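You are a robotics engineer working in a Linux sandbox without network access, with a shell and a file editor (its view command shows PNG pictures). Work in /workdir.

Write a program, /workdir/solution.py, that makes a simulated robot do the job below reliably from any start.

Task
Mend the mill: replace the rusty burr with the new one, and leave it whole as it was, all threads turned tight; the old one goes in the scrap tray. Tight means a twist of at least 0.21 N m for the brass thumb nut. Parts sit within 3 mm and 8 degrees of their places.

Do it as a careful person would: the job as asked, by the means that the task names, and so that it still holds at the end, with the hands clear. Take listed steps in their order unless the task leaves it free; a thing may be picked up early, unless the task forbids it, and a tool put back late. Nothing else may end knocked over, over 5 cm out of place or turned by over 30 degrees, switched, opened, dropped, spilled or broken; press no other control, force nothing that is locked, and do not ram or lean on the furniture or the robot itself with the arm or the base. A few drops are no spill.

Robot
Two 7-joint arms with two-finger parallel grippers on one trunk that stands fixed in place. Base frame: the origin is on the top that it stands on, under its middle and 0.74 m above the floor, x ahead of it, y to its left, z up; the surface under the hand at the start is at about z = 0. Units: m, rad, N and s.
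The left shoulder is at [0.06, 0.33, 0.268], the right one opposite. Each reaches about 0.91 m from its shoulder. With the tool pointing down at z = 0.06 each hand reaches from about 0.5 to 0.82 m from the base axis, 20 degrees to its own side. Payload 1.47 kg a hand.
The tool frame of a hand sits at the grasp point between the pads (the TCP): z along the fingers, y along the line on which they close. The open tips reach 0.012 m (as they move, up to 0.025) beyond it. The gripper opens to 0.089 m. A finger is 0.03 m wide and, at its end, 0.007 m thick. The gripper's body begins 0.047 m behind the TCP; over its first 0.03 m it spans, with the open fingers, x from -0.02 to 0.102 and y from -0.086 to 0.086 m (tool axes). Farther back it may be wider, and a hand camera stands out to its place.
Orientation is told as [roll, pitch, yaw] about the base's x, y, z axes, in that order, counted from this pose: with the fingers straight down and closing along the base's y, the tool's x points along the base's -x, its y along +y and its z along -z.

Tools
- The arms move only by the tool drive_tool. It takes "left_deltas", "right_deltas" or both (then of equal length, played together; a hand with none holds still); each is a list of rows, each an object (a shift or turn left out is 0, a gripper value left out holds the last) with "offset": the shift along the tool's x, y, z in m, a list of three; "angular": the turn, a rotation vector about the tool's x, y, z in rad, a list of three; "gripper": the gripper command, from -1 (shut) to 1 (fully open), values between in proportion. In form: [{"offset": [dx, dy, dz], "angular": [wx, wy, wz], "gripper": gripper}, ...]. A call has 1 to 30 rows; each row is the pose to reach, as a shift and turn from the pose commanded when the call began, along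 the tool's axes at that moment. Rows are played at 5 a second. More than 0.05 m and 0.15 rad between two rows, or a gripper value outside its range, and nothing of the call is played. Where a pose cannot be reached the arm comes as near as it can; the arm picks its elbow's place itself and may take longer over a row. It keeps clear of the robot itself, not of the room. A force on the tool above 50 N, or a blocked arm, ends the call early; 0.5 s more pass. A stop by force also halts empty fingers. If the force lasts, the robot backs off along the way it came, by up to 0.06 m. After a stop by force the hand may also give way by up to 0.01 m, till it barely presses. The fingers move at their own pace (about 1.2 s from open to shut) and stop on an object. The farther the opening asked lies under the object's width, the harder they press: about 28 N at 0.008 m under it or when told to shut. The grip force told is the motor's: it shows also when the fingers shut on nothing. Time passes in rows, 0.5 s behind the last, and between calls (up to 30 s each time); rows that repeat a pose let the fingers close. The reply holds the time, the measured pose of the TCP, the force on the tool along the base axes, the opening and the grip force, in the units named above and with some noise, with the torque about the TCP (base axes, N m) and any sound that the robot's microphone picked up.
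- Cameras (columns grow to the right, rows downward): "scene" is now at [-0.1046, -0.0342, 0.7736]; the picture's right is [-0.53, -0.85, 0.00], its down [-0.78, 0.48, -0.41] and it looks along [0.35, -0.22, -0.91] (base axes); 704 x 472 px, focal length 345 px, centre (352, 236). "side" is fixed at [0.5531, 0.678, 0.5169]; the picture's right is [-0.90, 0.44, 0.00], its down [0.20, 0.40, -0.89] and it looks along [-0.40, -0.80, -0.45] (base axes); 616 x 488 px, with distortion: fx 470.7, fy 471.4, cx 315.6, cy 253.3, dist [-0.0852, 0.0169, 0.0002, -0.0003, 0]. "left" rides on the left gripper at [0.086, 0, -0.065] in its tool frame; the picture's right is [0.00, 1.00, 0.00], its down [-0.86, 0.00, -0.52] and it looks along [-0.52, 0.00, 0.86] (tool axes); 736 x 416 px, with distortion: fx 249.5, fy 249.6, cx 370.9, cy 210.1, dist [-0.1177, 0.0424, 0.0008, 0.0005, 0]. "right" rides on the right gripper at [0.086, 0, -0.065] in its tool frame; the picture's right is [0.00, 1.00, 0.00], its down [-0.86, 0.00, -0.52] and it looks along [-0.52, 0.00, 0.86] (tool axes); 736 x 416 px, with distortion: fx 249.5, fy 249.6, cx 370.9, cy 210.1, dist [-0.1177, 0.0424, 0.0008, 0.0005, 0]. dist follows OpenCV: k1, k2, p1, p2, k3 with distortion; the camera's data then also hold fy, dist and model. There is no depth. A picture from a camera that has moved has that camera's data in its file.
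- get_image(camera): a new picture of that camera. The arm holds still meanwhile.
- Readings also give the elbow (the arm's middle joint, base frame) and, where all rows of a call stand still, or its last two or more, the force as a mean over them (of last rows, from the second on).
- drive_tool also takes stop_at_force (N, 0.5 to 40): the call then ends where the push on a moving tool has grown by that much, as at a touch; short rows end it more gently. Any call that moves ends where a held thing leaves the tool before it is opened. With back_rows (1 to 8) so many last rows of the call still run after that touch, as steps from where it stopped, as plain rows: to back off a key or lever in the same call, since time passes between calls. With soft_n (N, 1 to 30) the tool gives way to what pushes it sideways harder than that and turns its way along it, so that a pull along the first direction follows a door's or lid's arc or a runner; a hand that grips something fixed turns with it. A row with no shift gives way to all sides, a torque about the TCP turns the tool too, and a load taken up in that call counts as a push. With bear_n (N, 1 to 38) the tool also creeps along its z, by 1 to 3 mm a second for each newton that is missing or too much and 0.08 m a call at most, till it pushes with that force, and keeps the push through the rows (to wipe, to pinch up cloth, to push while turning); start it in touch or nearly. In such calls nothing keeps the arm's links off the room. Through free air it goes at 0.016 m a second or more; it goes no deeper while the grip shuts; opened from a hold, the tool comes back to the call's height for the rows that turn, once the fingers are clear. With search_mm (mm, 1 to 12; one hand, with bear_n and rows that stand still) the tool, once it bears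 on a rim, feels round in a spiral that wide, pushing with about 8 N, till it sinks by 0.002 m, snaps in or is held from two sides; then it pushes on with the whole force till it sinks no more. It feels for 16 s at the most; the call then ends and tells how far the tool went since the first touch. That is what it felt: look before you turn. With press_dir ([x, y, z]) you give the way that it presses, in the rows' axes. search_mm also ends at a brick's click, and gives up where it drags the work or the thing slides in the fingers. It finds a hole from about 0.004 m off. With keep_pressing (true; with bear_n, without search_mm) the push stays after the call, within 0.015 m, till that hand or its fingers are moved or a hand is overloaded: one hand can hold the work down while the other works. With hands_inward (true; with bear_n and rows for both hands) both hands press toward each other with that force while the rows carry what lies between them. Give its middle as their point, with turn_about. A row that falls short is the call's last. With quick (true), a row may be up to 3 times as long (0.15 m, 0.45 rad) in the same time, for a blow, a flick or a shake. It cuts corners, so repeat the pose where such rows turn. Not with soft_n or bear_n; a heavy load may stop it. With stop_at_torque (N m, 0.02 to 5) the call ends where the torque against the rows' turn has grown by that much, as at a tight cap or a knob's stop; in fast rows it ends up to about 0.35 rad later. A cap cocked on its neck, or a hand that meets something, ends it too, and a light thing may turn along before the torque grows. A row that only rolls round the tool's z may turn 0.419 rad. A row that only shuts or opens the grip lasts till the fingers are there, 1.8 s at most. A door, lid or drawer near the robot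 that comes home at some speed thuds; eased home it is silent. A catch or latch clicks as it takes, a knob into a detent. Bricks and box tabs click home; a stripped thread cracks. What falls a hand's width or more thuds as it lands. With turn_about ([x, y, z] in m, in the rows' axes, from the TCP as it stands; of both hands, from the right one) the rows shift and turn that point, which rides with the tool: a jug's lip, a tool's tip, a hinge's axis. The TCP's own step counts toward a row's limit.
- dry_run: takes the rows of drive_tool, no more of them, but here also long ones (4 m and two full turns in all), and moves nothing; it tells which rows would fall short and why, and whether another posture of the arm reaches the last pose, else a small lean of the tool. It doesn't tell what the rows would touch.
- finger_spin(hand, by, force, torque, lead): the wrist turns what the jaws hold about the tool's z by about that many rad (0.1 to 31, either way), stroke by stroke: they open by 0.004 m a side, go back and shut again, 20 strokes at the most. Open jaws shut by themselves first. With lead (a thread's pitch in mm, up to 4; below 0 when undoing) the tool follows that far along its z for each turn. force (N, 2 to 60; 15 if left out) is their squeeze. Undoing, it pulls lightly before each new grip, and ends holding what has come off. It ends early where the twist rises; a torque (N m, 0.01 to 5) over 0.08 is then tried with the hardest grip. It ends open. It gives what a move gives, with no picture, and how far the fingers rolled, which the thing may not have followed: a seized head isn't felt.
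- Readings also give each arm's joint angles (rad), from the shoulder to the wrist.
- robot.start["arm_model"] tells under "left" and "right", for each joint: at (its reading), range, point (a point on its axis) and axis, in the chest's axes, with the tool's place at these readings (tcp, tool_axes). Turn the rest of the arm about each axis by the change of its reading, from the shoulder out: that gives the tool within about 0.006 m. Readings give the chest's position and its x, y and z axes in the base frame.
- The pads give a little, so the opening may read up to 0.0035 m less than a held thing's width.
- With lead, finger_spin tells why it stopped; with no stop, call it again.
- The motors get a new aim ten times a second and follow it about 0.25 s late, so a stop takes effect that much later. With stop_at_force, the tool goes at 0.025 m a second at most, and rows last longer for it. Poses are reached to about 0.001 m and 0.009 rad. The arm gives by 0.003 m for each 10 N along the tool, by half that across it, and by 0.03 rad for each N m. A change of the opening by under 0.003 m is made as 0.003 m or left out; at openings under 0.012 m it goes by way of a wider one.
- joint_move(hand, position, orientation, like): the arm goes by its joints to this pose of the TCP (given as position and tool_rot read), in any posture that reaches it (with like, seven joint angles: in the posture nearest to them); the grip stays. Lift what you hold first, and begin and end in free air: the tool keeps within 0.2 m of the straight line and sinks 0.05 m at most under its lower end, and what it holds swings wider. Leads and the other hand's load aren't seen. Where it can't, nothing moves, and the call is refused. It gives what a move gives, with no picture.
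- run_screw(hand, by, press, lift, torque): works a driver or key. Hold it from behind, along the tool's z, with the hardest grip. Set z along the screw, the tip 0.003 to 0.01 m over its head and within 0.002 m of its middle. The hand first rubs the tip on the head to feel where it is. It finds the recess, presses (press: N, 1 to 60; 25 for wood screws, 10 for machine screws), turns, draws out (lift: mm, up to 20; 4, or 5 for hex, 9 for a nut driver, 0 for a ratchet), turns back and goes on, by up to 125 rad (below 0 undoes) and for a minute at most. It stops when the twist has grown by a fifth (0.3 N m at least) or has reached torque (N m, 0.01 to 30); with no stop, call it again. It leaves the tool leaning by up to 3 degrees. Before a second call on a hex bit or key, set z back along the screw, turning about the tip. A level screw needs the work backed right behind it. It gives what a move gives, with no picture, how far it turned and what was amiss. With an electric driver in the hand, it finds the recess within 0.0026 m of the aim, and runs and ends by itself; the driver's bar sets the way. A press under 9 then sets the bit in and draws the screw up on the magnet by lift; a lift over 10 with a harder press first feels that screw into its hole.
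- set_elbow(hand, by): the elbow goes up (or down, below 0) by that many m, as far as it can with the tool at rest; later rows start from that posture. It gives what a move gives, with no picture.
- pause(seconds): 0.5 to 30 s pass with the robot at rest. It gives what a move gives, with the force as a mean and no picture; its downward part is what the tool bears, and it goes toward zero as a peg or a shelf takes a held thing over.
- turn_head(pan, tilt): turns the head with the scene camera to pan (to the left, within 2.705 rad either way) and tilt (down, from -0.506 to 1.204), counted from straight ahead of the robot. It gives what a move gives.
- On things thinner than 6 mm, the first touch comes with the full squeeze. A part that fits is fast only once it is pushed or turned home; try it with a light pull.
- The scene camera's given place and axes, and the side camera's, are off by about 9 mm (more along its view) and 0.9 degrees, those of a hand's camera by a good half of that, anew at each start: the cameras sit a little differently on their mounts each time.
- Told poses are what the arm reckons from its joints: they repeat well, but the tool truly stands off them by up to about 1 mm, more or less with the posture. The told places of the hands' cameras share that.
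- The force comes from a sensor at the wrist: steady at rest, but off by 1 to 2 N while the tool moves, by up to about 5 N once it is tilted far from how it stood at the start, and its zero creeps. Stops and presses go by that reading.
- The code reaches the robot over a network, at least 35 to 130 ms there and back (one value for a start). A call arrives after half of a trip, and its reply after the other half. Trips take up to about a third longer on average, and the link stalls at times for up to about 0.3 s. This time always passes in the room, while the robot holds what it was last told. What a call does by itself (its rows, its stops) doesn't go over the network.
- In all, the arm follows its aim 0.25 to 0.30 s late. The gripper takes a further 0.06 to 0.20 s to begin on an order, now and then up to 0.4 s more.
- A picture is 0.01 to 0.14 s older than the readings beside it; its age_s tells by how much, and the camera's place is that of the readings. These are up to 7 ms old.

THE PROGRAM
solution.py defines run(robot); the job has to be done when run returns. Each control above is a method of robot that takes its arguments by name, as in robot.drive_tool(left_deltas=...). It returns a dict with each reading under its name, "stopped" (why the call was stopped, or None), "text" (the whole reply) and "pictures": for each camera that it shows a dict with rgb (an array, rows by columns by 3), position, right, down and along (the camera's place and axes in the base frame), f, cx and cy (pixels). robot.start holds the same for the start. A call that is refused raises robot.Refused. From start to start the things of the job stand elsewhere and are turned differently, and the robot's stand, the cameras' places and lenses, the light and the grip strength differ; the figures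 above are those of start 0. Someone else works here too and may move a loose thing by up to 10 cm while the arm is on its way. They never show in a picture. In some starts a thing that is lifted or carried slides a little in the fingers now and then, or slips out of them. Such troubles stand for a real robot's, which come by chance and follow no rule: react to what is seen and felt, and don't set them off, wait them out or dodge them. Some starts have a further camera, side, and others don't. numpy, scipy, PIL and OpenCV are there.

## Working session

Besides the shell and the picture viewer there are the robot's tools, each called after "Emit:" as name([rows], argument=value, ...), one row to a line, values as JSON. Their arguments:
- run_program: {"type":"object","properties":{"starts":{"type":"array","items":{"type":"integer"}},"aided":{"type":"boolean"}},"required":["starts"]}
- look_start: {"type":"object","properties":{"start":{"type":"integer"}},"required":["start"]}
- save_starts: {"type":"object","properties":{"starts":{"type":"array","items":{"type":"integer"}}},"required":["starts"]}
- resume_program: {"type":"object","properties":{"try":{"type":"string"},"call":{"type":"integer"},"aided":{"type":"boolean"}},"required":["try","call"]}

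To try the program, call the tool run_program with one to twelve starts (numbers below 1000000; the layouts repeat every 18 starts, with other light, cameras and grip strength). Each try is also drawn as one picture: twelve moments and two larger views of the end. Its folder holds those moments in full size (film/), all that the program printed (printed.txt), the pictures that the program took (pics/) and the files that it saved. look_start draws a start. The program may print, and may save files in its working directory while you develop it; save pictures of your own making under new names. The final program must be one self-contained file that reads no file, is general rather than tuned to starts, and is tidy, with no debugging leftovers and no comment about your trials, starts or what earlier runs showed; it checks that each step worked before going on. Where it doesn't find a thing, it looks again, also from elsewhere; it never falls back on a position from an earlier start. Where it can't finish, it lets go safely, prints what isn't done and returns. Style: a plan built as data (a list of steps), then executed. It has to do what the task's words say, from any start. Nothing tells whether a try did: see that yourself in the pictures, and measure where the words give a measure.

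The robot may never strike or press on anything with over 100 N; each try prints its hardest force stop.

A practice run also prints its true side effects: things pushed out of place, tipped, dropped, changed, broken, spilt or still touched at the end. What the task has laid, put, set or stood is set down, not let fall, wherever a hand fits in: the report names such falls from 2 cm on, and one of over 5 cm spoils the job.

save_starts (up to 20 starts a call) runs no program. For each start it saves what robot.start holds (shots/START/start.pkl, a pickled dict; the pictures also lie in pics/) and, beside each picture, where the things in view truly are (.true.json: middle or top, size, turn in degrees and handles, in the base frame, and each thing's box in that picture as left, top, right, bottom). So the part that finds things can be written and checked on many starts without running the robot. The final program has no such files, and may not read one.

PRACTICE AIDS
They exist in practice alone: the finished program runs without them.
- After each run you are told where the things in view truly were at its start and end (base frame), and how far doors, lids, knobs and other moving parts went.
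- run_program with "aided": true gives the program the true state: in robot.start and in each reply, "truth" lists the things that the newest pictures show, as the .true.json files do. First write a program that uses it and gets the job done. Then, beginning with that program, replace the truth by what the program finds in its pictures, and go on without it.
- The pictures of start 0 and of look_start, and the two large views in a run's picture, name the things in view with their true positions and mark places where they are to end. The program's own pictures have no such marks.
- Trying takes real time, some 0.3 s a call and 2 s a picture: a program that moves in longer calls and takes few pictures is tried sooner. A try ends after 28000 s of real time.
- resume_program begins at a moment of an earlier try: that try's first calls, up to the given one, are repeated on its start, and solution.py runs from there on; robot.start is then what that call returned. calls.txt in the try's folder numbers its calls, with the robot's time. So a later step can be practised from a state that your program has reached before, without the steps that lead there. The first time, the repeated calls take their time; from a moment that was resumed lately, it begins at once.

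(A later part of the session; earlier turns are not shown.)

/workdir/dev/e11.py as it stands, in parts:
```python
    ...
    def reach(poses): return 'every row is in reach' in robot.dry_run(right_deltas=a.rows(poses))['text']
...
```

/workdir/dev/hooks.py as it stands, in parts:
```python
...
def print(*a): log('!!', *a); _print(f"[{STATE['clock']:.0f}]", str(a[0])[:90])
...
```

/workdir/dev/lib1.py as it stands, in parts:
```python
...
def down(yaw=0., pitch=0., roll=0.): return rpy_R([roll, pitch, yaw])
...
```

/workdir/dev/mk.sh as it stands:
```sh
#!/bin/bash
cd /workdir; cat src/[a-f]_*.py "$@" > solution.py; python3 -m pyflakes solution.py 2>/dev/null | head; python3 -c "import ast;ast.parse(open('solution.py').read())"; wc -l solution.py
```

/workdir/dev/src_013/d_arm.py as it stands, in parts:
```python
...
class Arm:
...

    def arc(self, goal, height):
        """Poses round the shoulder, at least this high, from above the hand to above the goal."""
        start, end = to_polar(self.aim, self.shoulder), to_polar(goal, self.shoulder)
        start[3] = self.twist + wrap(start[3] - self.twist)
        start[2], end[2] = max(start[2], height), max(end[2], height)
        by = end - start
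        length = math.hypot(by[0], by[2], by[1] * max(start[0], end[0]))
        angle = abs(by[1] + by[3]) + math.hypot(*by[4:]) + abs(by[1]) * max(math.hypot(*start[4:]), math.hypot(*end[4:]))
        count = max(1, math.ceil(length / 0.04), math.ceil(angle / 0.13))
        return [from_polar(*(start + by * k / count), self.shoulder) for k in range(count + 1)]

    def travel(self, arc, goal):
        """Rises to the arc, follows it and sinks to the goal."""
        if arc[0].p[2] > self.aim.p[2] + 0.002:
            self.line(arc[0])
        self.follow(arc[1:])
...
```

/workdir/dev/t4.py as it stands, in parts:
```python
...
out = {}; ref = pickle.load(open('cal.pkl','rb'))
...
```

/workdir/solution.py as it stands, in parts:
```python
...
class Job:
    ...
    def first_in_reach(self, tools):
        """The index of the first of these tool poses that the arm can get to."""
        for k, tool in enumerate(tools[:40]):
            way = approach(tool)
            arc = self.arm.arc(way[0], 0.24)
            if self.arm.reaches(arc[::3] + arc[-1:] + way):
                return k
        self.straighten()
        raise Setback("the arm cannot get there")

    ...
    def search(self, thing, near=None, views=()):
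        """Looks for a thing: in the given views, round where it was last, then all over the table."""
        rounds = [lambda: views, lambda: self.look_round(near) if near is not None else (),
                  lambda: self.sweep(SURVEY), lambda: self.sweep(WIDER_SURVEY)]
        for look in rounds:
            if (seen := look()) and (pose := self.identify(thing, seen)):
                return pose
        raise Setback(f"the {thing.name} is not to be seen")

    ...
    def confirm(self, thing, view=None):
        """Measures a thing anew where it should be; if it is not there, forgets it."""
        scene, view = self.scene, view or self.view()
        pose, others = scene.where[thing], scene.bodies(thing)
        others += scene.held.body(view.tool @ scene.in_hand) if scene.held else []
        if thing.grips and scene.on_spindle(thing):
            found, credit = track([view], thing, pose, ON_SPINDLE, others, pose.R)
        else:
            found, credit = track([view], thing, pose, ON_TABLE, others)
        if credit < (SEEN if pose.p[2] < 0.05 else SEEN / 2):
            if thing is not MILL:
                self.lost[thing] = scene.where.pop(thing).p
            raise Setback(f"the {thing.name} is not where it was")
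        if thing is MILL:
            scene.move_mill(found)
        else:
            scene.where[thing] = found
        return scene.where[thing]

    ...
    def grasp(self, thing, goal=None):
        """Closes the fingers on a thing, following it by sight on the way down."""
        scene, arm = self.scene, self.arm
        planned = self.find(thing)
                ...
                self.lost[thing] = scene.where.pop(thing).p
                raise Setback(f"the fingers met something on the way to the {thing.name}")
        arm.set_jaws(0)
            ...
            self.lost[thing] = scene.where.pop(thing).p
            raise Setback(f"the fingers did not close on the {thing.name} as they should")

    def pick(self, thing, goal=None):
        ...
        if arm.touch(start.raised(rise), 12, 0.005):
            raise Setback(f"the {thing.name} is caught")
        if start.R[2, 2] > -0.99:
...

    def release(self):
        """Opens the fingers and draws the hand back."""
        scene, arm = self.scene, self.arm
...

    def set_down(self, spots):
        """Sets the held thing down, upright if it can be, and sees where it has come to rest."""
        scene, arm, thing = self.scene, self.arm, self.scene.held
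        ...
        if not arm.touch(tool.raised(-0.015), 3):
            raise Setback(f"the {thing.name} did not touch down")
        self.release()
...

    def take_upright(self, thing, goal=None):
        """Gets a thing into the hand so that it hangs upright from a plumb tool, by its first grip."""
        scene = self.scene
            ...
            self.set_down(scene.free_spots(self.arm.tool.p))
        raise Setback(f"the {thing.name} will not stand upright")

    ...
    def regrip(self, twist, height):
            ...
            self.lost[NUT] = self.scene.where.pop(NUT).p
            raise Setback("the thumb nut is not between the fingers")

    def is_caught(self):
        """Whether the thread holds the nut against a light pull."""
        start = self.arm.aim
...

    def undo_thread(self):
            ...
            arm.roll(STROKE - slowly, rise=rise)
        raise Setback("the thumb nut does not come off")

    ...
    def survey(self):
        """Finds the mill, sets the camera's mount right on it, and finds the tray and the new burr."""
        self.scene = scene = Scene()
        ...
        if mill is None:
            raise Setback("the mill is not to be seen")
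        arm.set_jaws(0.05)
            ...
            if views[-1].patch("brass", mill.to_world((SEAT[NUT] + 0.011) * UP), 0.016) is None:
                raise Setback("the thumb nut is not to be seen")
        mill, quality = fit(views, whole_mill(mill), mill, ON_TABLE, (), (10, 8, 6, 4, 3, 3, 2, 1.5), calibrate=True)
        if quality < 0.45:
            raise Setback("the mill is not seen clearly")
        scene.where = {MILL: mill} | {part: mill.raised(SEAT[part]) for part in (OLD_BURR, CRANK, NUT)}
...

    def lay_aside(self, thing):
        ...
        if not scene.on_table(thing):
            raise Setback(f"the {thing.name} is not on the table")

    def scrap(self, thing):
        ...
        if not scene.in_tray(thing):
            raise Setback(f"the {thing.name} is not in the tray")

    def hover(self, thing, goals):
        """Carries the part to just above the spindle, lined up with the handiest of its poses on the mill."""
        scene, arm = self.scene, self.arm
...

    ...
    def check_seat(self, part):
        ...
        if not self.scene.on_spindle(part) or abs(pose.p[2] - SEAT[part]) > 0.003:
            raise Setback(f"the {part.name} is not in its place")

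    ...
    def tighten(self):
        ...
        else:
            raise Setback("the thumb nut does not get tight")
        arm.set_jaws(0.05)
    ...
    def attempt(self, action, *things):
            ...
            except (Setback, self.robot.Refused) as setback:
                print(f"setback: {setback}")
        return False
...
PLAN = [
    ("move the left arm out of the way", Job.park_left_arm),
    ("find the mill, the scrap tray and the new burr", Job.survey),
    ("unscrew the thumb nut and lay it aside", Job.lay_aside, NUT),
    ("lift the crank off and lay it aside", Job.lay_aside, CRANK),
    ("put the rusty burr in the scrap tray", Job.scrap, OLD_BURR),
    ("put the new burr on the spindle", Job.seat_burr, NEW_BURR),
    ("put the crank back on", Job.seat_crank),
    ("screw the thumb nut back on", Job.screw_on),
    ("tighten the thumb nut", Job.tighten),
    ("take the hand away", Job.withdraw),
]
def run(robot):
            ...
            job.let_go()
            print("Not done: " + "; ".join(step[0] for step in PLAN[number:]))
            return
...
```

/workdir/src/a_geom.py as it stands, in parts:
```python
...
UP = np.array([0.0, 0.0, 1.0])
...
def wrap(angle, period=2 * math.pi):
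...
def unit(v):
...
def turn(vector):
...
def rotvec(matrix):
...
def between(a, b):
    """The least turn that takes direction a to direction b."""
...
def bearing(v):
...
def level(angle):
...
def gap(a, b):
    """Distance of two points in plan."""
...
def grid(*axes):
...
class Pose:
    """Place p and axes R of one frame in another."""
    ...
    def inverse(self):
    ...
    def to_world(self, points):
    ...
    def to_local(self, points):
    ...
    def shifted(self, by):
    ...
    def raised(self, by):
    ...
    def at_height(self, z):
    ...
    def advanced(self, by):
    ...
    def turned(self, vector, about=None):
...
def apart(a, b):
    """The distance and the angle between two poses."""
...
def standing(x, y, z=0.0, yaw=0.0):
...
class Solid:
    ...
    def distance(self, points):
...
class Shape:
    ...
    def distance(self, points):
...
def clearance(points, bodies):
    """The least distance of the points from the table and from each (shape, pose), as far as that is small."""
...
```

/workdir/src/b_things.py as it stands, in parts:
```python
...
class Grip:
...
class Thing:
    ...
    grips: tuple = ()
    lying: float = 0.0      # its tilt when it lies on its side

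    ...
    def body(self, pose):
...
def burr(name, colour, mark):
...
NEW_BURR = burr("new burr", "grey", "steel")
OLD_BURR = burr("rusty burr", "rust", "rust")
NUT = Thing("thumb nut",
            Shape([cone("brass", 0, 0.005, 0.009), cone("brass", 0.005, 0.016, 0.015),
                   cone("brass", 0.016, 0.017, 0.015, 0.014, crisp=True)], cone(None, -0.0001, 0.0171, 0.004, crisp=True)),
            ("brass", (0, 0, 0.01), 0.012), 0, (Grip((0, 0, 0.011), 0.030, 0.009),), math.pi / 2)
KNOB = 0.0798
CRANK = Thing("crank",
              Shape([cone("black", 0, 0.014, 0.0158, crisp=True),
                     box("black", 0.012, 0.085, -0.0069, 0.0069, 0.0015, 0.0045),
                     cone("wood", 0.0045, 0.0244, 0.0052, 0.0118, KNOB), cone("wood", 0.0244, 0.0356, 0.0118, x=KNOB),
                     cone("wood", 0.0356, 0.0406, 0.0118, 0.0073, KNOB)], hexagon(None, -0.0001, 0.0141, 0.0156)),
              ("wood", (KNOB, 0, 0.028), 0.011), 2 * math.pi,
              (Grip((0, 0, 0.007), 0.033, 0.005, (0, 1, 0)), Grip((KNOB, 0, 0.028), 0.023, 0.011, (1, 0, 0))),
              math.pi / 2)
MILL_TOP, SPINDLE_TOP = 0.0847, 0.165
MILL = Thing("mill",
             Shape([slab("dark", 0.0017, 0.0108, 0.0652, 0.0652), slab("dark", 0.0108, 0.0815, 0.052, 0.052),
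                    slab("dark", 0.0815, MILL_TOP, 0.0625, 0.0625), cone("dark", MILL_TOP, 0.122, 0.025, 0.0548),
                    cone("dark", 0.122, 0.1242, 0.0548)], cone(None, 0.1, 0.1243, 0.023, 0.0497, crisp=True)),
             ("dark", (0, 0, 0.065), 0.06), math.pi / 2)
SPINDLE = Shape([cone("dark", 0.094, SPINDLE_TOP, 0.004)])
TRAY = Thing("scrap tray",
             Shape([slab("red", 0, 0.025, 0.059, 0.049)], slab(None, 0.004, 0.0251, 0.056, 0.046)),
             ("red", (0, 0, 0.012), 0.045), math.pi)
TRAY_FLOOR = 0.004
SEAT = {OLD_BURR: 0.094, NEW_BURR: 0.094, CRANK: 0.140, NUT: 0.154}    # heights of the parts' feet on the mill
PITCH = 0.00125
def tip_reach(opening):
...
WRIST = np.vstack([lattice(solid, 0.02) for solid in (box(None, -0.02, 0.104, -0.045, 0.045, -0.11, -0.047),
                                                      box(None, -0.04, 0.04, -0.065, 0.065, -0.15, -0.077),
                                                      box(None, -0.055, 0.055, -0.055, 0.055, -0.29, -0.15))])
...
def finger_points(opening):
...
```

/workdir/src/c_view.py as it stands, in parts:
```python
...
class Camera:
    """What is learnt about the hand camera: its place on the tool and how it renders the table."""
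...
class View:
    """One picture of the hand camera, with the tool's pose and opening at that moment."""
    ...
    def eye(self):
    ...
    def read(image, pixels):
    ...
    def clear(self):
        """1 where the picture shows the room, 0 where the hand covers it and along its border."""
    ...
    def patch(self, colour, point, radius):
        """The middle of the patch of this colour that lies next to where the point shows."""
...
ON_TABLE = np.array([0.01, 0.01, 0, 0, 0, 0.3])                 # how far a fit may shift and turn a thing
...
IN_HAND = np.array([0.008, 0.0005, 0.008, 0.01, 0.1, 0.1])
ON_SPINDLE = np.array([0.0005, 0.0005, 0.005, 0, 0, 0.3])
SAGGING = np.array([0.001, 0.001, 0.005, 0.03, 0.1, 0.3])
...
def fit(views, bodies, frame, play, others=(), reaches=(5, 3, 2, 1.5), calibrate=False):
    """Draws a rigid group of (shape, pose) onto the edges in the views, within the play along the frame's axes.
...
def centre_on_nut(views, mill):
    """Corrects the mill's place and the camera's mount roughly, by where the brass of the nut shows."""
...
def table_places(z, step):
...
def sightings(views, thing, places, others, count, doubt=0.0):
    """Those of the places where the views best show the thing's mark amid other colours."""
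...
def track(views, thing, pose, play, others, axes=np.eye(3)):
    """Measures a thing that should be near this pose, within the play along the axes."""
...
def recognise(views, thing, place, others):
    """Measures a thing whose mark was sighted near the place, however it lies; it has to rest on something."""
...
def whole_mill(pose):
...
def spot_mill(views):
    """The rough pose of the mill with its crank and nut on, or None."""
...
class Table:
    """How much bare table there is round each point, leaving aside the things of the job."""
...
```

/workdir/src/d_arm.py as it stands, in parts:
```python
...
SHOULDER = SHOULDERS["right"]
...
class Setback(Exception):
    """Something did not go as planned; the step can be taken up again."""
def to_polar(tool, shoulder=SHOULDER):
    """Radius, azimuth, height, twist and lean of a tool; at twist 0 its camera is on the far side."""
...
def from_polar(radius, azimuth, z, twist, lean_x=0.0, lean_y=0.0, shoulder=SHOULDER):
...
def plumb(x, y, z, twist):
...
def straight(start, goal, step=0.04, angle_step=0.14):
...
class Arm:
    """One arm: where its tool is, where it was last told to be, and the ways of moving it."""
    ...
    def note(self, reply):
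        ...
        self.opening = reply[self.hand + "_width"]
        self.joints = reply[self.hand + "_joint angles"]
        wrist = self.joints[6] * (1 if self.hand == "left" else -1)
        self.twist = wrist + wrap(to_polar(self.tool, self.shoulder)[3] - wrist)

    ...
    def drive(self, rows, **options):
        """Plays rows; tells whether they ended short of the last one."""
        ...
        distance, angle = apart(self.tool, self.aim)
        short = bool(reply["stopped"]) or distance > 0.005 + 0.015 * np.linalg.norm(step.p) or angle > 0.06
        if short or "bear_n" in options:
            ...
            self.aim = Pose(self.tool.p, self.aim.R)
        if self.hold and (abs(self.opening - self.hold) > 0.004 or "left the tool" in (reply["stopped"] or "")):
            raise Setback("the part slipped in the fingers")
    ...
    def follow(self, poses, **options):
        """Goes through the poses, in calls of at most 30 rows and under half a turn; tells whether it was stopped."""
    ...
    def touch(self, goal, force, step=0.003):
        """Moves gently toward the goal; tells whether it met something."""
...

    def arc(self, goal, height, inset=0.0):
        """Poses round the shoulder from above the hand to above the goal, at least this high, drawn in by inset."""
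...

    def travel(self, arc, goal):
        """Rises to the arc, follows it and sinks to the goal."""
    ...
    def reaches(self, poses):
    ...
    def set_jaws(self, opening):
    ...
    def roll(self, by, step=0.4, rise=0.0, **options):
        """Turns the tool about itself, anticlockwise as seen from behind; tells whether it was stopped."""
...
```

```bash
cd /workdir; grep -n "== tighten" -A60 runs/013_start0/log.txt | cut -c1-190 | head -90; grep -n "== screw_on" -A75 runs/013_start9/log.txt | cut -c1-170 | tail -52; cat dev/lay.py; python3 dev/lay.py | cut -c1-200
```

```text
336:[527] == tighten
337-[530]   #301 set_jaws/1 p(198.2,-71.0,210.0) tw-2.62 ln(-0.00,-0.00) F(0.6,0.1,-0.5) Tz-0.01 w49.6 q3=0.7 
338-[531]   #302 line/1 p(197.9,-71.5,240.2) tw-2.62 ln(-0.00,-0.00) F(0.8,-0.2,-0.7) Tz0.0 w49.6 q3=0.6 
339-[535]   #303 travel/16 p(197.9,-70.6,300.8) tw-0.58 ln(0.00,-0.00) F(0.8,0.0,-0.4) Tz0.0 w49.6 q3=0.2 
340-[535]   #304 pic 50 confirm
341-[535]     track thumb nut (197,-72,152) y-47 t1 err(-1.0,-0.6,-1.5,0.0,1.4) credit 0.75 0.1s
342-[539]   #305 touch/17 p(196.8,-71.4,218.5) tw-0.58 ln(0.00,-0.00) F(0.5,0.4,-0.2) Tz0.0 w49.6 q3=0.2 
343-[539]   #306 pic 51 confirm
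344-[539]     track thumb nut (197,-72,152) y-46 t3 err(-1.1,-1.0,-1.5,0.0,3.5) credit 0.67 0.1s
345-[542]   #307 touch/8 p(196.6,-71.7,179.0) tw-0.58 ln(0.00,-0.00) F(0.7,0.1,-0.5) Tz0.0 w49.6 q3=0.3 
346-[542]   #308 pic 52 confirm
347-[542]     track thumb nut (199,-70,154) y-44 t3 err(0.4,0.4,0.9,0.0,3.2) credit 0.76 0.1s
348-[543]   #309 touch/1 p(198.4,-70.6,181.1) tw-0.57 ln(0.00,-0.00) F(0.7,0.0,-0.5) Tz0.0 w49.6 q3=0.3 
349-[544]   #310 set_jaws/1 p(198.4,-70.6,181.1) tw-0.57 ln(0.00,-0.00) F(0.7,-0.8,0.0) Tz-0.01 w29.1 q3=0.3 
350-[545]   #311 set_jaws/1 p(198.4,-70.6,181.1) tw-0.57 ln(0.00,-0.00) F(0.6,0.0,-0.4) Tz0.0 w39.7 q3=0.3 
351-[547]   #312 roll/4 p(198.3,-70.8,180.9) tw1.00 ln(-0.00,0.00) F(0.5,0.1,-0.4) Tz-0.01 w39.7 q3=-0.1 
352-[548]   #313 line/1 p(198.2,-70.8,180.9) tw1.01 ln(0.00,0.00) F(0.6,0.2,-0.4) Tz0.0 w39.7 q3=-0.1 
353-[549]   #314 set_jaws/1 p(197.9,-71.0,180.9) tw1.01 ln(-0.00,0.00) F(-0.3,-0.5,-0.1) Tz0.0 w29.1 q3=-0.1 
354-[553]   #315 roll/30 p(197.9,-71.0,180.8) tw0.89 ln(0.00,0.00) F(1.0,0.1,-0.1) Tz-0.04 w29.1 q3=-0.0 S 7: the torque grew by the amount asked; the commanded pose
355-[554]   #316 set_jaws/1 p(197.9,-71.0,180.8) tw0.89 ln(0.00,0.00) F(0.8,-0.1,-0.3) Tz0.0 w50.4 q3=-0.0 
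356-[555]   #317 line/1 p(197.9,-71.2,219.8) tw0.89 ln(0.00,0.00) F(0.9,0.5,-0.5) Tz0.0 w50.4 q3=-0.0 
357-[555] == withdraw
358-[556]   #318 line/1 p(197.8,-71.5,240.1) tw0.89 ln(0.00,0.00) F(0.9,0.1,-0.4) Tz-0.01 w50.4 q3=-0.0 
359-[558]   #319 travel/7 p(197.6,-71.5,380.6) tw0.00 ln(0.00,-0.00) F(0.5,0.1,-0.4) Tz-0.01 w50.4 q3=0.1 
360-[558] !! The mill is mended.
269-[400]   #236 screw_on/20 p(218.1,-235.6,191.3) tw-2.68 ln(0.03,-0.09) F(-0.1,-2.1,4.1) Tz0.0 w29.6 q3=0.6 
270-[401]   #237 touch/3 p(218.1,-235.6,195.9) tw-2.68 ln(0.03,-0.09) F(0.2,0.2,-0.9) Tz0.0 w29.6 q3=0.6 
271-[401] !! setback: the thread does not take the thumb nut
272-[402]   #238 set_jaws/1 p(218.0,-235.7,195.8) tw-2.68 ln(0.03,-0.09) F(0.3,0.4,-1.0) Tz0.01 w29.6 q3=0.6 
273-[405]   #239 touch/9 p(218.6,-235.8,235.9) tw-2.68 ln(0.03,-0.09) F(-0.1,0.2,-0.7) Tz0.0 w29.6 q3=0.5 
274-[406]   #240 line/1 p(218.5,-235.6,239.2) tw-2.68 ln(0.03,-0.09) F(0.1,-0.1,-0.7) Tz-0.01 w29.6 q3=0.5 
275-[411]   #241 travel/22 p(218.7,-236.0,239.6) tw0.14 ln(-0.01,-0.08) F(0.4,0.3,-0.7) Tz0.0 w29.6 q3=0.1 
276-[415]   #242 travel/20 p(219.3,-236.7,239.3) tw2.71 ln(-0.04,-0.08) F(0.4,0.2,-0.7) Tz0.0 w29.6 q3=-0.4 
277-[416]   #243 line/1 p(218.3,-235.7,201.1) tw2.70 ln(-0.04,-0.08) F(-0.5,0.2,-0.9) Tz0.0 w29.6 q3=-0.4 
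278-[416]   #244 pic 45 hover
279-[416]     track thumb nut (218,-236,177) y71 t0 err(-2.3,0.2,1.2,0.0,-4.8) credit 0.82 0.1s
280-[416]     track mill (218,-236,0) y-60 t0 err(-1.0,-0.1,-0.0,-0.4,0.0) credit 0.72 0.1s
281-[417]   #245 line/1 p(218.1,-235.8,200.9) tw2.71 ln(-0.04,-0.08) F(-0.4,0.3,-0.7) Tz-0.01 w29.6 q3=-0.4 
282-[419]   #246 touch/6 p(218.9,-236.1,191.3) tw2.71 ln(-0.04,-0.08) F(-0.6,0.0,0.6) Tz0.0 w29.6 q3=-0.4 S 6: the force on the tool changed by as much as was asked; 
283-[421]   #247 screw_on/5 p(219.0,-236.1,191.3) tw2.71 ln(-0.04,-0.08) F(-0.8,0.1,2.9) Tz0.0 w29.6 q3=-0.4 
284-[425]   #248 screw_on/20 p(218.0,-236.1,191.0) tw0.01 ln(-0.00,0.08) F(3.1,2.3,1.4) Tz0.0 w29.6 q3=0.1 
285-[430]   #249 screw_on/20 p(218.3,-235.6,191.2) tw-2.69 ln(0.03,-0.09) F(-0.3,-0.5,1.2) Tz0.0 w29.6 q3=0.5 
286-[431]   #250 touch/3 p(218.1,-235.4,195.7) tw-2.69 ln(0.03,-0.09) F(0.2,0.2,-0.4) Tz0.01 w29.6 q3=0.5 
287-[431] !! setback: the thread does not take the thumb nut
288-[432]   #251 set_jaws/1 p(218.1,-235.5,195.6) tw-2.69 ln(0.03,-0.09) F(0.1,0.3,-0.4) Tz0.01 w29.6 q3=0.5 
289-[435]   #252 touch/9 p(218.5,-235.6,235.4) tw-2.69 ln(0.03,-0.09) F(-0.4,0.4,-0.7) Tz-0.02 w29.6 q3=0.5 
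290-[436]   #253 line/1 p(218.2,-235.6,239.3) tw-2.69 ln(0.03,-0.09) F(0.2,-0.1,-0.8) Tz0.0 w29.6 q3=0.4 
291-[441]   #254 travel/23 p(218.5,-235.5,239.3) tw0.19 ln(-0.01,-0.08) F(-0.1,0.1,-0.6) Tz0.0 w29.6 q3=-0.0 
292-[446]   #255 travel/20 p(218.6,-235.9,239.2) tw2.70 ln(-0.04,-0.08) F(0.5,0.0,-0.4) Tz0.0 w29.6 q3=-0.5 
293-[446]   #256 line/1 p(218.1,-235.3,200.3) tw2.70 ln(-0.05,-0.08) F(-0.2,0.4,-0.7) Tz-0.01 w29.6 q3=-0.5 
294-[446]   #257 pic 46 hover
295-[446]     track thumb nut (217,-235,176) y71 t0 err(-1.5,0.6,1.4,0.0,-4.8) credit 0.80 0.1s
296-[446]     track mill (218,-236,0) y-60 t0 err(-0.7,0.0,-0.0,-0.3,0.0) credit 0.72 0.1s
297-[448]   #258 line/1 p(219.0,-237.0,201.8) tw2.71 ln(-0.04,-0.09) F(-0.1,0.3,-0.7) Tz0.0 w29.6 q3=-0.5 
298-[450]   #259 touch/6 p(219.5,-236.4,191.3) tw2.71 ln(-0.04,-0.09) F(-0.3,0.1,0.6) Tz-0.01 w29.6 q3=-0.5 S 6: the force on the tool changed by as much as was asked; 
299-[451]   #260 screw_on/5 p(219.5,-236.4,191.3) tw2.71 ln(-0.04,-0.09) F(-0.1,0.4,0.7) Tz0.0 w29.6 q3=-0.5 
300-[456]   #261 screw_on/20 p(217.0,-236.2,191.0) tw-0.00 ln(0.00,0.09) F(-1.0,0.3,3.3) Tz0.01 w29.6 q3=-0.1 
301-[461]   #262 screw_on/20 p(219.5,-235.5,191.3) tw-2.69 ln(0.03,-0.09) F(0.4,-0.4,0.6) Tz0.01 w29.6 q3=0.5 
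302-[462]   #263 touch/3 p(218.6,-235.4,195.8) tw-2.69 ln(0.03,-0.09) F(0.3,0.5,-0.7) Tz-0.01 w29.6 q3=0.5 
303-[462] !! setback: the thread does not take the thumb nut
304-[463]   #264 set_jaws/1 p(218.7,-235.5,195.7) tw-2.69 ln(0.03,-0.09) F(0.2,0.7,-0.7) Tz-0.01 w29.6 q3=0.5 
305-[465]   #265 touch/9 p(219.1,-235.2,235.7) tw-2.69 ln(0.03,-0.09) F(0.2,0.1,-0.5) Tz-0.01 w29.6 q3=0.4 
306-[466]   #266 line/1 p(219.1,-235.5,239.8) tw-2.69 ln(0.03,-0.09) F(-0.1,0.4,-0.7) Tz0.0 w29.6 q3=0.4 
307-[471]   #267 travel/23 p(218.9,-235.7,239.4) tw0.20 ln(-0.02,-0.09) F(0.0,-0.1,-0.5) Tz0.0 w29.6 q3=-0.1 
308-[476]   #268 travel/20 p(219.0,-236.0,239.7) tw2.70 ln(-0.04,-0.09) F(-0.1,0.1,-0.7) Tz0.0 w29.6 q3=-0.5 
309-[477]   #269 line/1 p(218.9,-234.9,201.2) tw2.70 ln(-0.04,-0.08) F(-0.2,0.1,-0.7) Tz0.0 w29.6 q3=-0.6 
310-[477]   #270 pic 47 hover
311-[477]     track thumb nut (219,-235,177) y70 t1 err(-1.4,0.1,1.2,0.0,-4.5) credit 0.81 0.1s
312-[477]     track mill (218,-236,0) y-60 t0 err(-0.9,-0.0,-0.0,-0.3,0.0) credit 0.67 0.1s
313-[478]   #271 line/1 p(217.6,-235.8,201.2) tw2.71 ln(-0.04,-0.09) F(-0.1,0.4,-0.4) Tz0.0 w29.6 q3=-0.6 
314-[480]   #272 touch/6 p(217.4,-235.8,190.6) tw2.71 ln(-0.04,-0.09) F(-0.5,-0.6,0.5) Tz0.0 w29.6 q3=-0.6 S 6: the force on the tool changed by as much as was asked; 
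315-[482]   #273 screw_on/5 p(217.4,-235.9,190.6) tw2.71 ln(-0.04,-0.09) F(-0.1,-0.2,0.7) Tz0.0 w29.6 q3=-0.6 
316-[486]   #274 screw_on/20 p(219.1,-235.9,187.1) tw0.02 ln(0.00,0.09) F(-4.2,1.5,1.8) Tz0.03 w29.6 q3=-0.2 
317-[491]   #275 screw_on/20 p(218.0,-237.3,186.5) tw-2.68 ln(0.04,-0.08) F(-0.5,-0.7,3.4) Tz0.03 w29.6 q3=0.4 
318-[492]   #276 touch/3 p(218.0,-237.3,186.5) tw-2.68 ln(0.04,-0.08) F(0.4,0.4,0.5) Tz-0.04 w29.6 q3=0.4 S 2: the force on the tool changed by as much as was asked; 
319-[493]   #277 line/1 p(218.0,-237.3,186.5) tw-2.68 ln(0.04,-0.09) F(0.5,0.1,0.3) Tz-0.03 w29.6 q3=0.4 
320-[494]   #278 set_jaws/1 p(216.9,-236.7,186.4) tw-2.69 ln(0.04,-0.09) F(0.1,0.2,-0.1) Tz-0.01 w39.7 q3=0.4 
import json,glob,pickle,numpy as np,math
L={}
for i in range(18):
    T={}
    for f in glob.glob(f'/workdir/shots/{i}/pics/*.true.json'):
        for t in json.load(open(f))['things']: T[t['name']]=t
    L[i]=T
if __name__=='__main__':
  for i,T in L.items():
    s=pickle.load(open(f'/workdir/shots/{i}/start.pkl','rb'))
    f=lambda n:(f"{T[n]['centre'][0]:.3f},{T[n]['centre'][1]:.3f},{T[n]['yaw']:4.0f}" if n in T else '      -       ')
    print(i,'mill',f('coffee mill'),'burr',f('new burr'),'tray',f('scrap tray'),'leaf',f('leaflet'),'L',np.round(s['left_position'],2),'R',np.round(s['right_position'],2),list(s['pictures']))
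  print(L[7])
0 mill 0.198,-0.071, -47 burr 0.274,-0.233,-103 tray 0.240,-0.490, -90 leaf 0.533,0.096, -97 L [ 0.39 -0.05  0.3 ] R [ 0.38 -0.52  0.4 ] ['scene', 'right', 'left', 'side']
1 mill 0.293,0.072, -88 burr 0.421,-0.060,  48 tray 0.340,-0.240, -90 leaf 0.525,0.313, -92 L [0.37 0.12 0.34] R [ 0.35 -0.18  0.34] ['scene', 'right', 'left', 'side']
2 mill 0.383,-0.267, -77 burr 0.249,-0.294,  53 tray 0.340,-0.490, -90 leaf 0.587,0.058,-103 L [ 0.39 -0.05  0.3 ] R [ 0.37 -0.47  0.41] ['scene', 'right', 'left', 'side']
3 mill 0.188,0.016, -92 burr 0.308,-0.008, 117 tray 0.336,-0.176,-146 leaf       -        L [0.38 0.11 0.4 ] R [ 0.36 -0.15  0.39] ['scene', 'right', 'left', 'side']
4 mill 0.135,-0.149, -41 burr 0.364,-0.373,  16 tray 0.309,-0.474, 175 leaf 0.531,0.166, -99 L [ 0.39 -0.03  0.42] R [ 0.38 -0.51  0.34] ['scene', 'right', 'left', 'side']
5 mill 0.313,-0.210,-142 burr 0.257,-0.413,  84 tray 0.290,-0.540, -90 leaf 0.583,-0.025, -83 L [ 0.32 -0.04  0.37] R [ 0.42 -0.51  0.39] ['scene', 'right', 'left', 'side']
6 mill 0.320,-0.196,-103 burr 0.400,-0.402,-144 tray 0.263,-0.446, 125 leaf 0.598,0.012, -85 L [ 0.39 -0.04  0.34] R [ 0.35 -0.46  0.36] ['scene', 'right', 'left', 'side']
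7 mill 0.309,-0.104, -75 burr 0.368,-0.341,  75 tray 0.340,-0.490, -90 leaf 0.588,0.157,-104 L [ 0.39 -0.02  0.4 ] R [ 0.37 -0.45  0.4 ] ['scene', 'right', 'left', 'side']
8 mill 0.118,-0.130,-100 burr 0.250,-0.256, 115 tray 0.240,-0.390, -90 leaf       -        L [ 0.39 -0.01  0.42] R [ 0.37 -0.52  0.37] ['scene', 'right', 'left', 'side']
9 mill 0.219,-0.236, -61 burr 0.184,-0.436,  61 tray 0.330,-0.442,  84 leaf 0.487,0.097, -78 L [ 0.32 -0.05  0.41] R [ 0.34 -0.43  0.4 ] ['scene', 'right', 'left', 'side']
10 mill 0.220,-0.151, -85 burr 0.297,-0.397,-163 tray 0.396,-0.268, 124 leaf 0.618,0.123,-110 L [ 0.39 -0.07  0.34] R [ 0.37 -0.52  0.33] ['scene', 'right', 'left', 'side']
11 mill 0.217,0.079, -68 burr 0.141,-0.188,-163 tray 0.352,-0.096,  99 leaf 0.565,0.382,-104 L [0.37 0.14 0.36] R [ 0.37 -0.14  0.38] ['scene', 'right', 'left', 'side']
12 mill 0.251,0.067, -48 burr 0.387,0.093, -99 tray 0.340,-0.140, -90 leaf       -        L [0.34 0.19 0.41] R [ 0.38 -0.07  0.42] ['scene', 'right', 'left', 'side']
13 mill 0.214,-0.029, -98 burr 0.171,-0.249, -81 tray 0.240,-0.490, -90 leaf 0.479,0.213, -90 L [ 0.46 -0.02  0.36] R [ 0.33 -0.46  0.37] ['scene', 'right', 'left', 'side']
14 mill 0.213,-0.078, -72 burr 0.086,-0.193,  90 tray       -        leaf 0.487,0.189,-102 L [ 0.39 -0.01  0.41] R [ 0.44 -0.5   0.38] ['scene', 'right', 'left', 'side']
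15 mill 0.229,0.060,-105 burr 0.394,0.186,-110 tray 0.290,-0.190, -90 leaf       -        L [0.34 0.19 0.39] R [ 0.37 -0.13  0.35] ['scene', 'right', 'left', 'side']
16 mill 0.375,-0.208, -93 burr 0.329,-0.336,-113 tray 0.290,-0.440, -90 leaf       -        L [ 0.32 -0.02  0.43] R [ 0.37 -0.51  0.41] ['scene', 'right', 'left', 'side']
17 mill 0.220,0.079, -45 burr 0.413,0.054, -11 tray 0.340,-0.140, -90 leaf 0.507,0.467,-107 L [0.33 0.21 0.37] R [ 0.37 -0.13  0.42] ['scene', 'right', 'left', 'side']
{'coffee mill': {'name': 'coffee mill', 'centre': [0.309, -0.104, 0.083], 'size': [0.132, 0.132, 0.165], 'yaw': -75.0, 'tilt': 0, 'foot_top_z': [0.0, 0.165], 'box': [248, -3, 372, 124]}, 'new burr': {
```

```bash
cd /workdir; python3 - <<'EOF'
import re
p='src/d_arm.py'; s=open(p).read()
old=s[s.index('    def arc(self'):s.index('    def travel(self')]
new='''    def arc(self, goal, height):
        """Poses round the shoulder from above the hand to above the goal, at least this high; drawn in if far out."""
        start, end = to_polar(self.aim, self.shoulder), to_polar(goal, self.shoulder)
        start[3] = self.twist + wrap(start[3] - self.twist)
        start[2], end[2] = max(start[2], height), max(end[2], height)
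        by, radius = end - start, max(start[0], end[0])
        inset = np.clip(radius - 0.5, 0, 0.15 * min(1, abs(by[1]) + abs(by[3])))
        length = math.hypot(abs(by[0]) + math.pi * inset, by[2], by[1] * radius)
        angle = abs(by[1] + by[3]) + math.hypot(*by[4:]) + abs(by[1]) * max(math.hypot(*start[4:]), math.hypot(*end[4:]))
        shares = np.linspace(0, 1, 1 + max(1, math.ceil(length / 0.04), math.ceil(angle / 0.13)))
        path = start + np.outer(shares, by)
        path[:, 0] -= inset * np.sin(math.pi * shares)
        return [from_polar(*place, self.shoulder) for place in path]

'''
s=s.replace(old,new)
s=s.replace('''        self.joints = reply[self.hand + "_joint angles"]
        wrist = self.joints[6] * (1 if self.hand == "left" else -1)
''','''        self.stop = reply.get("stopped") or ""
        wrist = reply[self.hand + "_joint angles"][6] * (1 if self.hand == "left" else -1)
''')
s=s.replace('''short = bool(reply["stopped"]) or''','''short = bool(self.stop) or''').replace('''"left the tool" in (reply["stopped"] or ""))''','''"left the tool" in self.stop)''')
open(p,'w').write(s)
p='src/b_things.py'; s=open(p).read()
s=s.replace('''    lying: float = 0.0      # its tilt when it lies on its side''','''    lying: float = 0.0      # its tilt on its side, if it can be turned over by way of that''')
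s=s.replace('''Grip((KNOB, 0, 0.028), 0.023, 0.011, (1, 0, 0))),
              math.pi / 2)''','''Grip((KNOB, 0, 0.028), 0.023, 0.011, (1, 0, 0))))''')
open(p,'w').write(s)
EOF
cat > src/e_scene.py <<'EOF'


# ------------------------------------------------------------------ what is where, and where the hand fits

UPRIGHT = 0.15          # a thing tilted less than this stands
OVERTURNED = 2.3        # and one tilted more than this is upside down
CLEAR_OF_ALL = 0.29     # nothing on the table is taller
WALL = 0.70             # the wall behind the table is no nearer
JAW_PLAY = 0.018        # how much wider than a part the jaws open


def approach(grasp):
    """The poses on the way to a grasp; backwards, they are the way from it."""
    return [grasp.raised(0.04).advanced(-0.08), grasp.raised(0.04), grasp]


def strain(tool):
    """How awkward a tool pose is for the arm."""
    twist, wrist = abs(to_polar(tool)[3]), gap(tool.advanced(-0.25).p, SHOULDER)
    return 0.05 * twist + 2 * max(0, twist - 2.6) + 25 * max(0, 0.21 - wrist, wrist - 0.68)


def cheapest(entries, count=None):
    return sorted(entries, key=lambda entry: entry[0])[:count]


class Scene:
    """The poses of the things as last seen, the one that the hand holds, and those that are missing."""

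    def __init__(self):
        self.where = {}
        self.lost = {}          # where each missing thing was last known to be
        self.held = None        # the thing in the hand,
        self.in_hand = None     # and its pose in the tool frame
        self.table = None

    def bodies(self, *but):
        bodies = [(thing.shape, pose) for thing, pose in self.where.items() if thing not in but]
        return bodies + ([(SPINDLE, self.where[MILL])] if MILL in self.where and MILL not in but else [])

    def record(self, thing, pose):
        """Notes where a thing is; a part that nearly stands on the table, in the tray or on the spindle is set straight."""
        self.where[thing] = pose
        self.lost.pop(thing, None)
        if not thing.grips or pose.tilt > 2 * UPRIGHT:
            return
        seated = abs(pose.p[2] - SEAT[thing]) < 0.003
        if pose.p[2] < 0.012:
            self.where[thing] = standing(*pose.p[:2], TRAY_FLOOR * self.in_tray(thing), pose.yaw)
        elif self.on_spindle(thing) and (seated or thing is not CRANK):
            self.where[thing] = standing(*self.where[MILL].p[:2], SEAT[thing] if seated else pose.p[2], pose.yaw)

    def forget(self, thing):
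        self.lost[thing] = self.where.pop(thing).p

    def move_mill(self, pose):
        """Takes a new pose of the mill, and of the parts that sit on it."""
        old = self.where[MILL]
        pose = pose.turned((wrap(pose.yaw - old.yaw, MILL.period) + old.yaw - pose.yaw) * UP)
        for thing in [thing for thing in self.where if thing is MILL or self.on_mill(thing)]:
            self.where[thing] = pose @ old.inverse() @ self.where[thing]

    def on_mill(self, thing):
        return self.where[thing].to_world(thing.shape.middle)[2] > MILL_TOP

    def on_spindle(self, thing):
        pose = self.where[thing]
        return gap(pose.p, self.where[MILL].p) < 0.006 and pose.tilt < 2 * UPRIGHT

    def is_seated(self, part):
        return self.on_spindle(part) and abs(self.where[part].p[2] - SEAT[part]) < 0.001

    def in_tray(self, thing):
        middle = self.where[thing].to_world(thing.shape.middle)
        return TRAY in self.where and bool((abs(self.where[TRAY].to_local(middle)) < (0.05, 0.04, 0.04)).all())

    def on_table(self, thing):
        """Whether a thing rests on the bare table, out of the way."""
        corners = self.where[thing].to_world(thing.shape.corners)
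        return corners[:, 2].min() < 0.003 and clearance(corners + 0.02 * UP, self.bodies(thing)) > 0.008

    def way_out(self, thing):
        """The shift that lifts a thing free: off the spindle, or out of the hopper and away from what is in it."""
        pose = self.where[thing]
        if not self.on_mill(thing):
            return 0.04 * UP
        aside = (pose.p - self.where[MILL].p) * (1, 1, 0)
        rise = max(0.02, SPINDLE_TOP + 0.01 - pose.p[2])
        return rise * UP + (0.02 * unit(aside) if np.linalg.norm(aside) > 0.015 else 0)

    def hand(self, tool, opening):
        """Points of the hand and of what it holds."""
        points = [finger_points(round(opening, 3)), WRIST]
        return tool.to_world(np.vstack(points + ([self.in_hand.to_world(self.held.shape.corners)] if self.held else [])))

    def room(self, points):
        """How far the points keep from the wall and from things that are not known, such as the leaflet."""
        low = points[points[:, 2] < CLEAR_OF_ALL]
        beside = 0.1 if not len(low) else self.table.room(low).min() if self.table else 0.0
        return min(beside, WALL - points[:, 0].max())

    def hazard(self, tool, opening):
        """By how much the hand is too near to anything to move fast."""
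        points = self.hand(tool, opening)
        return max(0, 0.03 - clearance(points, self.bodies())) + max(0, 0.005 - self.room(points))

    def crowding(self, tool, opening, others):
        """What it costs that the hand comes close to other things at a pose and on the way to it."""
        points = np.vstack([pose.to_world(WRIST) for pose in approach(tool)]
                           + [tool.raised(0.03).to_world(finger_points(opening))])
        space, room = clearance(points, others), self.room(points)
        return 15 * max(0, 0.02 - space) + 300 * max(0, 0.003 - space) + 10 * max(0, 0.03 - room) + 40 * max(0, -room)

    @staticmethod
    def closings(grip, pose):
        """The lines on which the fingers can close on a grip."""
        axis = UP if pose.tilt < UPRIGHT else pose.R[:, 2]
        if grip.across:
            first, turns = pose.R @ grip.across, (0, math.pi)
        else:
            first = np.cross(UP, axis) if abs(axis[2]) < 0.999 else pose.R[:, 0]
            turns = np.arange(24) * math.pi / 12
        lines = [turn(angle * axis) @ unit(first - (first @ axis) * axis) for angle in turns]
        return [line for line in lines if abs(line[2]) < 0.4]

    def grasps(self, thing, goal=None):
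        """Tool poses and grips by which to take a thing, best first: plumb if it stands, else leaning to right it."""
        pose, others, found, ranked = self.where[thing], self.bodies(thing), [], []
        near = [body for body in self.bodies() if gap(body[1].p, pose.p) < 0.2]
        for grip in thing.grips:
            for line, lean in itertools.product(self.closings(grip, pose), np.arange(-6, 7) * 0.15):
                z = turn(lean * line) @ unit(line * line[2] - UP)
                tool = Pose(pose.to_world(grip.middle), np.column_stack([np.cross(line, z), line, z]))
                tool = tool.advanced(grip.bite - tip_reach(grip.width))
                found.append((strain(tool) + self.grasp_cost(thing, grip, tool, lean, goal), tool, grip))
        for cost, tool, grip in cheapest(found, 120):
            if ranked and cost > cheapest(ranked, 12)[-1][0] and len(ranked) >= 12:
                break
            more, tool = self.eased(tool, grip, near)
            ranked.append((cost + more + self.crowding(tool, grip.width + JAW_PLAY, others), tool, grip))
        return [entry[1:] for entry in cheapest(ranked)]

    def grasp_cost(self, thing, grip, tool, lean, goal):
        """What a grasp leaves to be done before the thing can be carried upright to its goal."""
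        pose, second = self.where[thing], grip is not thing.grips[0]
        if pose.tilt < UPRIGHT:
            later = strain(goal @ pose.inverse() @ tool) if goal else 0
            return 0.7 * second + later + (0.8 + abs(lean) if lean else 0)
        axis = tool.R.T @ pose.R[:, 2]
        slant, cost = math.acos(np.clip(-axis[2], -1, 1)), abs(tool.R[2, 1]) + 0.3 * lean ** 2
        if pose.tilt > OVERTURNED and not thing.lying:
            return cost + 3 * second + math.pi - slant
        slant -= thing.lying * (pose.tilt > OVERTURNED)
        return cost + 0.7 * (second != (pose.tilt > 1)) + 0.3 * slant + 1.5 * max(0, slant - (1.1 if axis[0] > 0 else 0.55))

    @staticmethod
    def eased(tool, grip, bodies):
        """Draws a grasp back, or to the pads' edge, as far as the fingers need; returns the cost and the pose."""
        fingers, options = np.vstack([finger_points(grip.width + more) for more in (0.002, JAW_PLAY)]), []
        for side, back in sorted(grid((0, -0.006, 0.006, -0.011, 0.011), np.arange(0, grip.bite, 0.002)).tolist(),
                                 key=lambda shift: abs(shift[0]) + shift[1]):
            pose = tool @ Pose((side, 0, -back))
            points = pose.to_world(fingers)
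            lack = max(0, 0.0004 - clearance(points, bodies), 0.0015 - points[:, 2].min())
            options.append((50 * (abs(side) + back) + 300 * lack, pose))
            if not lack:
                break
        return cheapest(options)[0]

    def free_spots(self, near):
        """A few places on the table with much room round them, within easy reach."""
        places = table_places(0.012, 0.02)
        places = places[abs(np.linalg.norm(places - SHOULDER, axis=1) - 0.41) < 0.12]
        inland = self.table.room(places)
        room = np.min([inland] + [shape.distance(pose.to_local(places)) for shape, pose in self.bodies()], axis=0)
        score = np.minimum(room, 0.13) + 0.3 * np.minimum(inland, 0.25) - 0.05 * np.linalg.norm(places - near, axis=1)
        spots = []
        for _ in range(4):
            spots.append(places[score.argmax()] * (1, 1, 0))
            score[np.linalg.norm(places - spots[-1], axis=1) < 0.08] = -1
        return spots

    def placings(self, spots, opening):
        """Tool poses that set the held thing down on one of the spots, best first: upright if it can be."""
        thing, others, found = self.held, self.bodies(), []
        righting = between(self.in_hand.R[:, 2], -UP)
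        slant, wide = np.linalg.norm(righting), round(opening + JAW_PLAY, 3)
        rests = [(0, 0), (0.18, 0.3), (0.36, 0.6), (slant, 3.5)]
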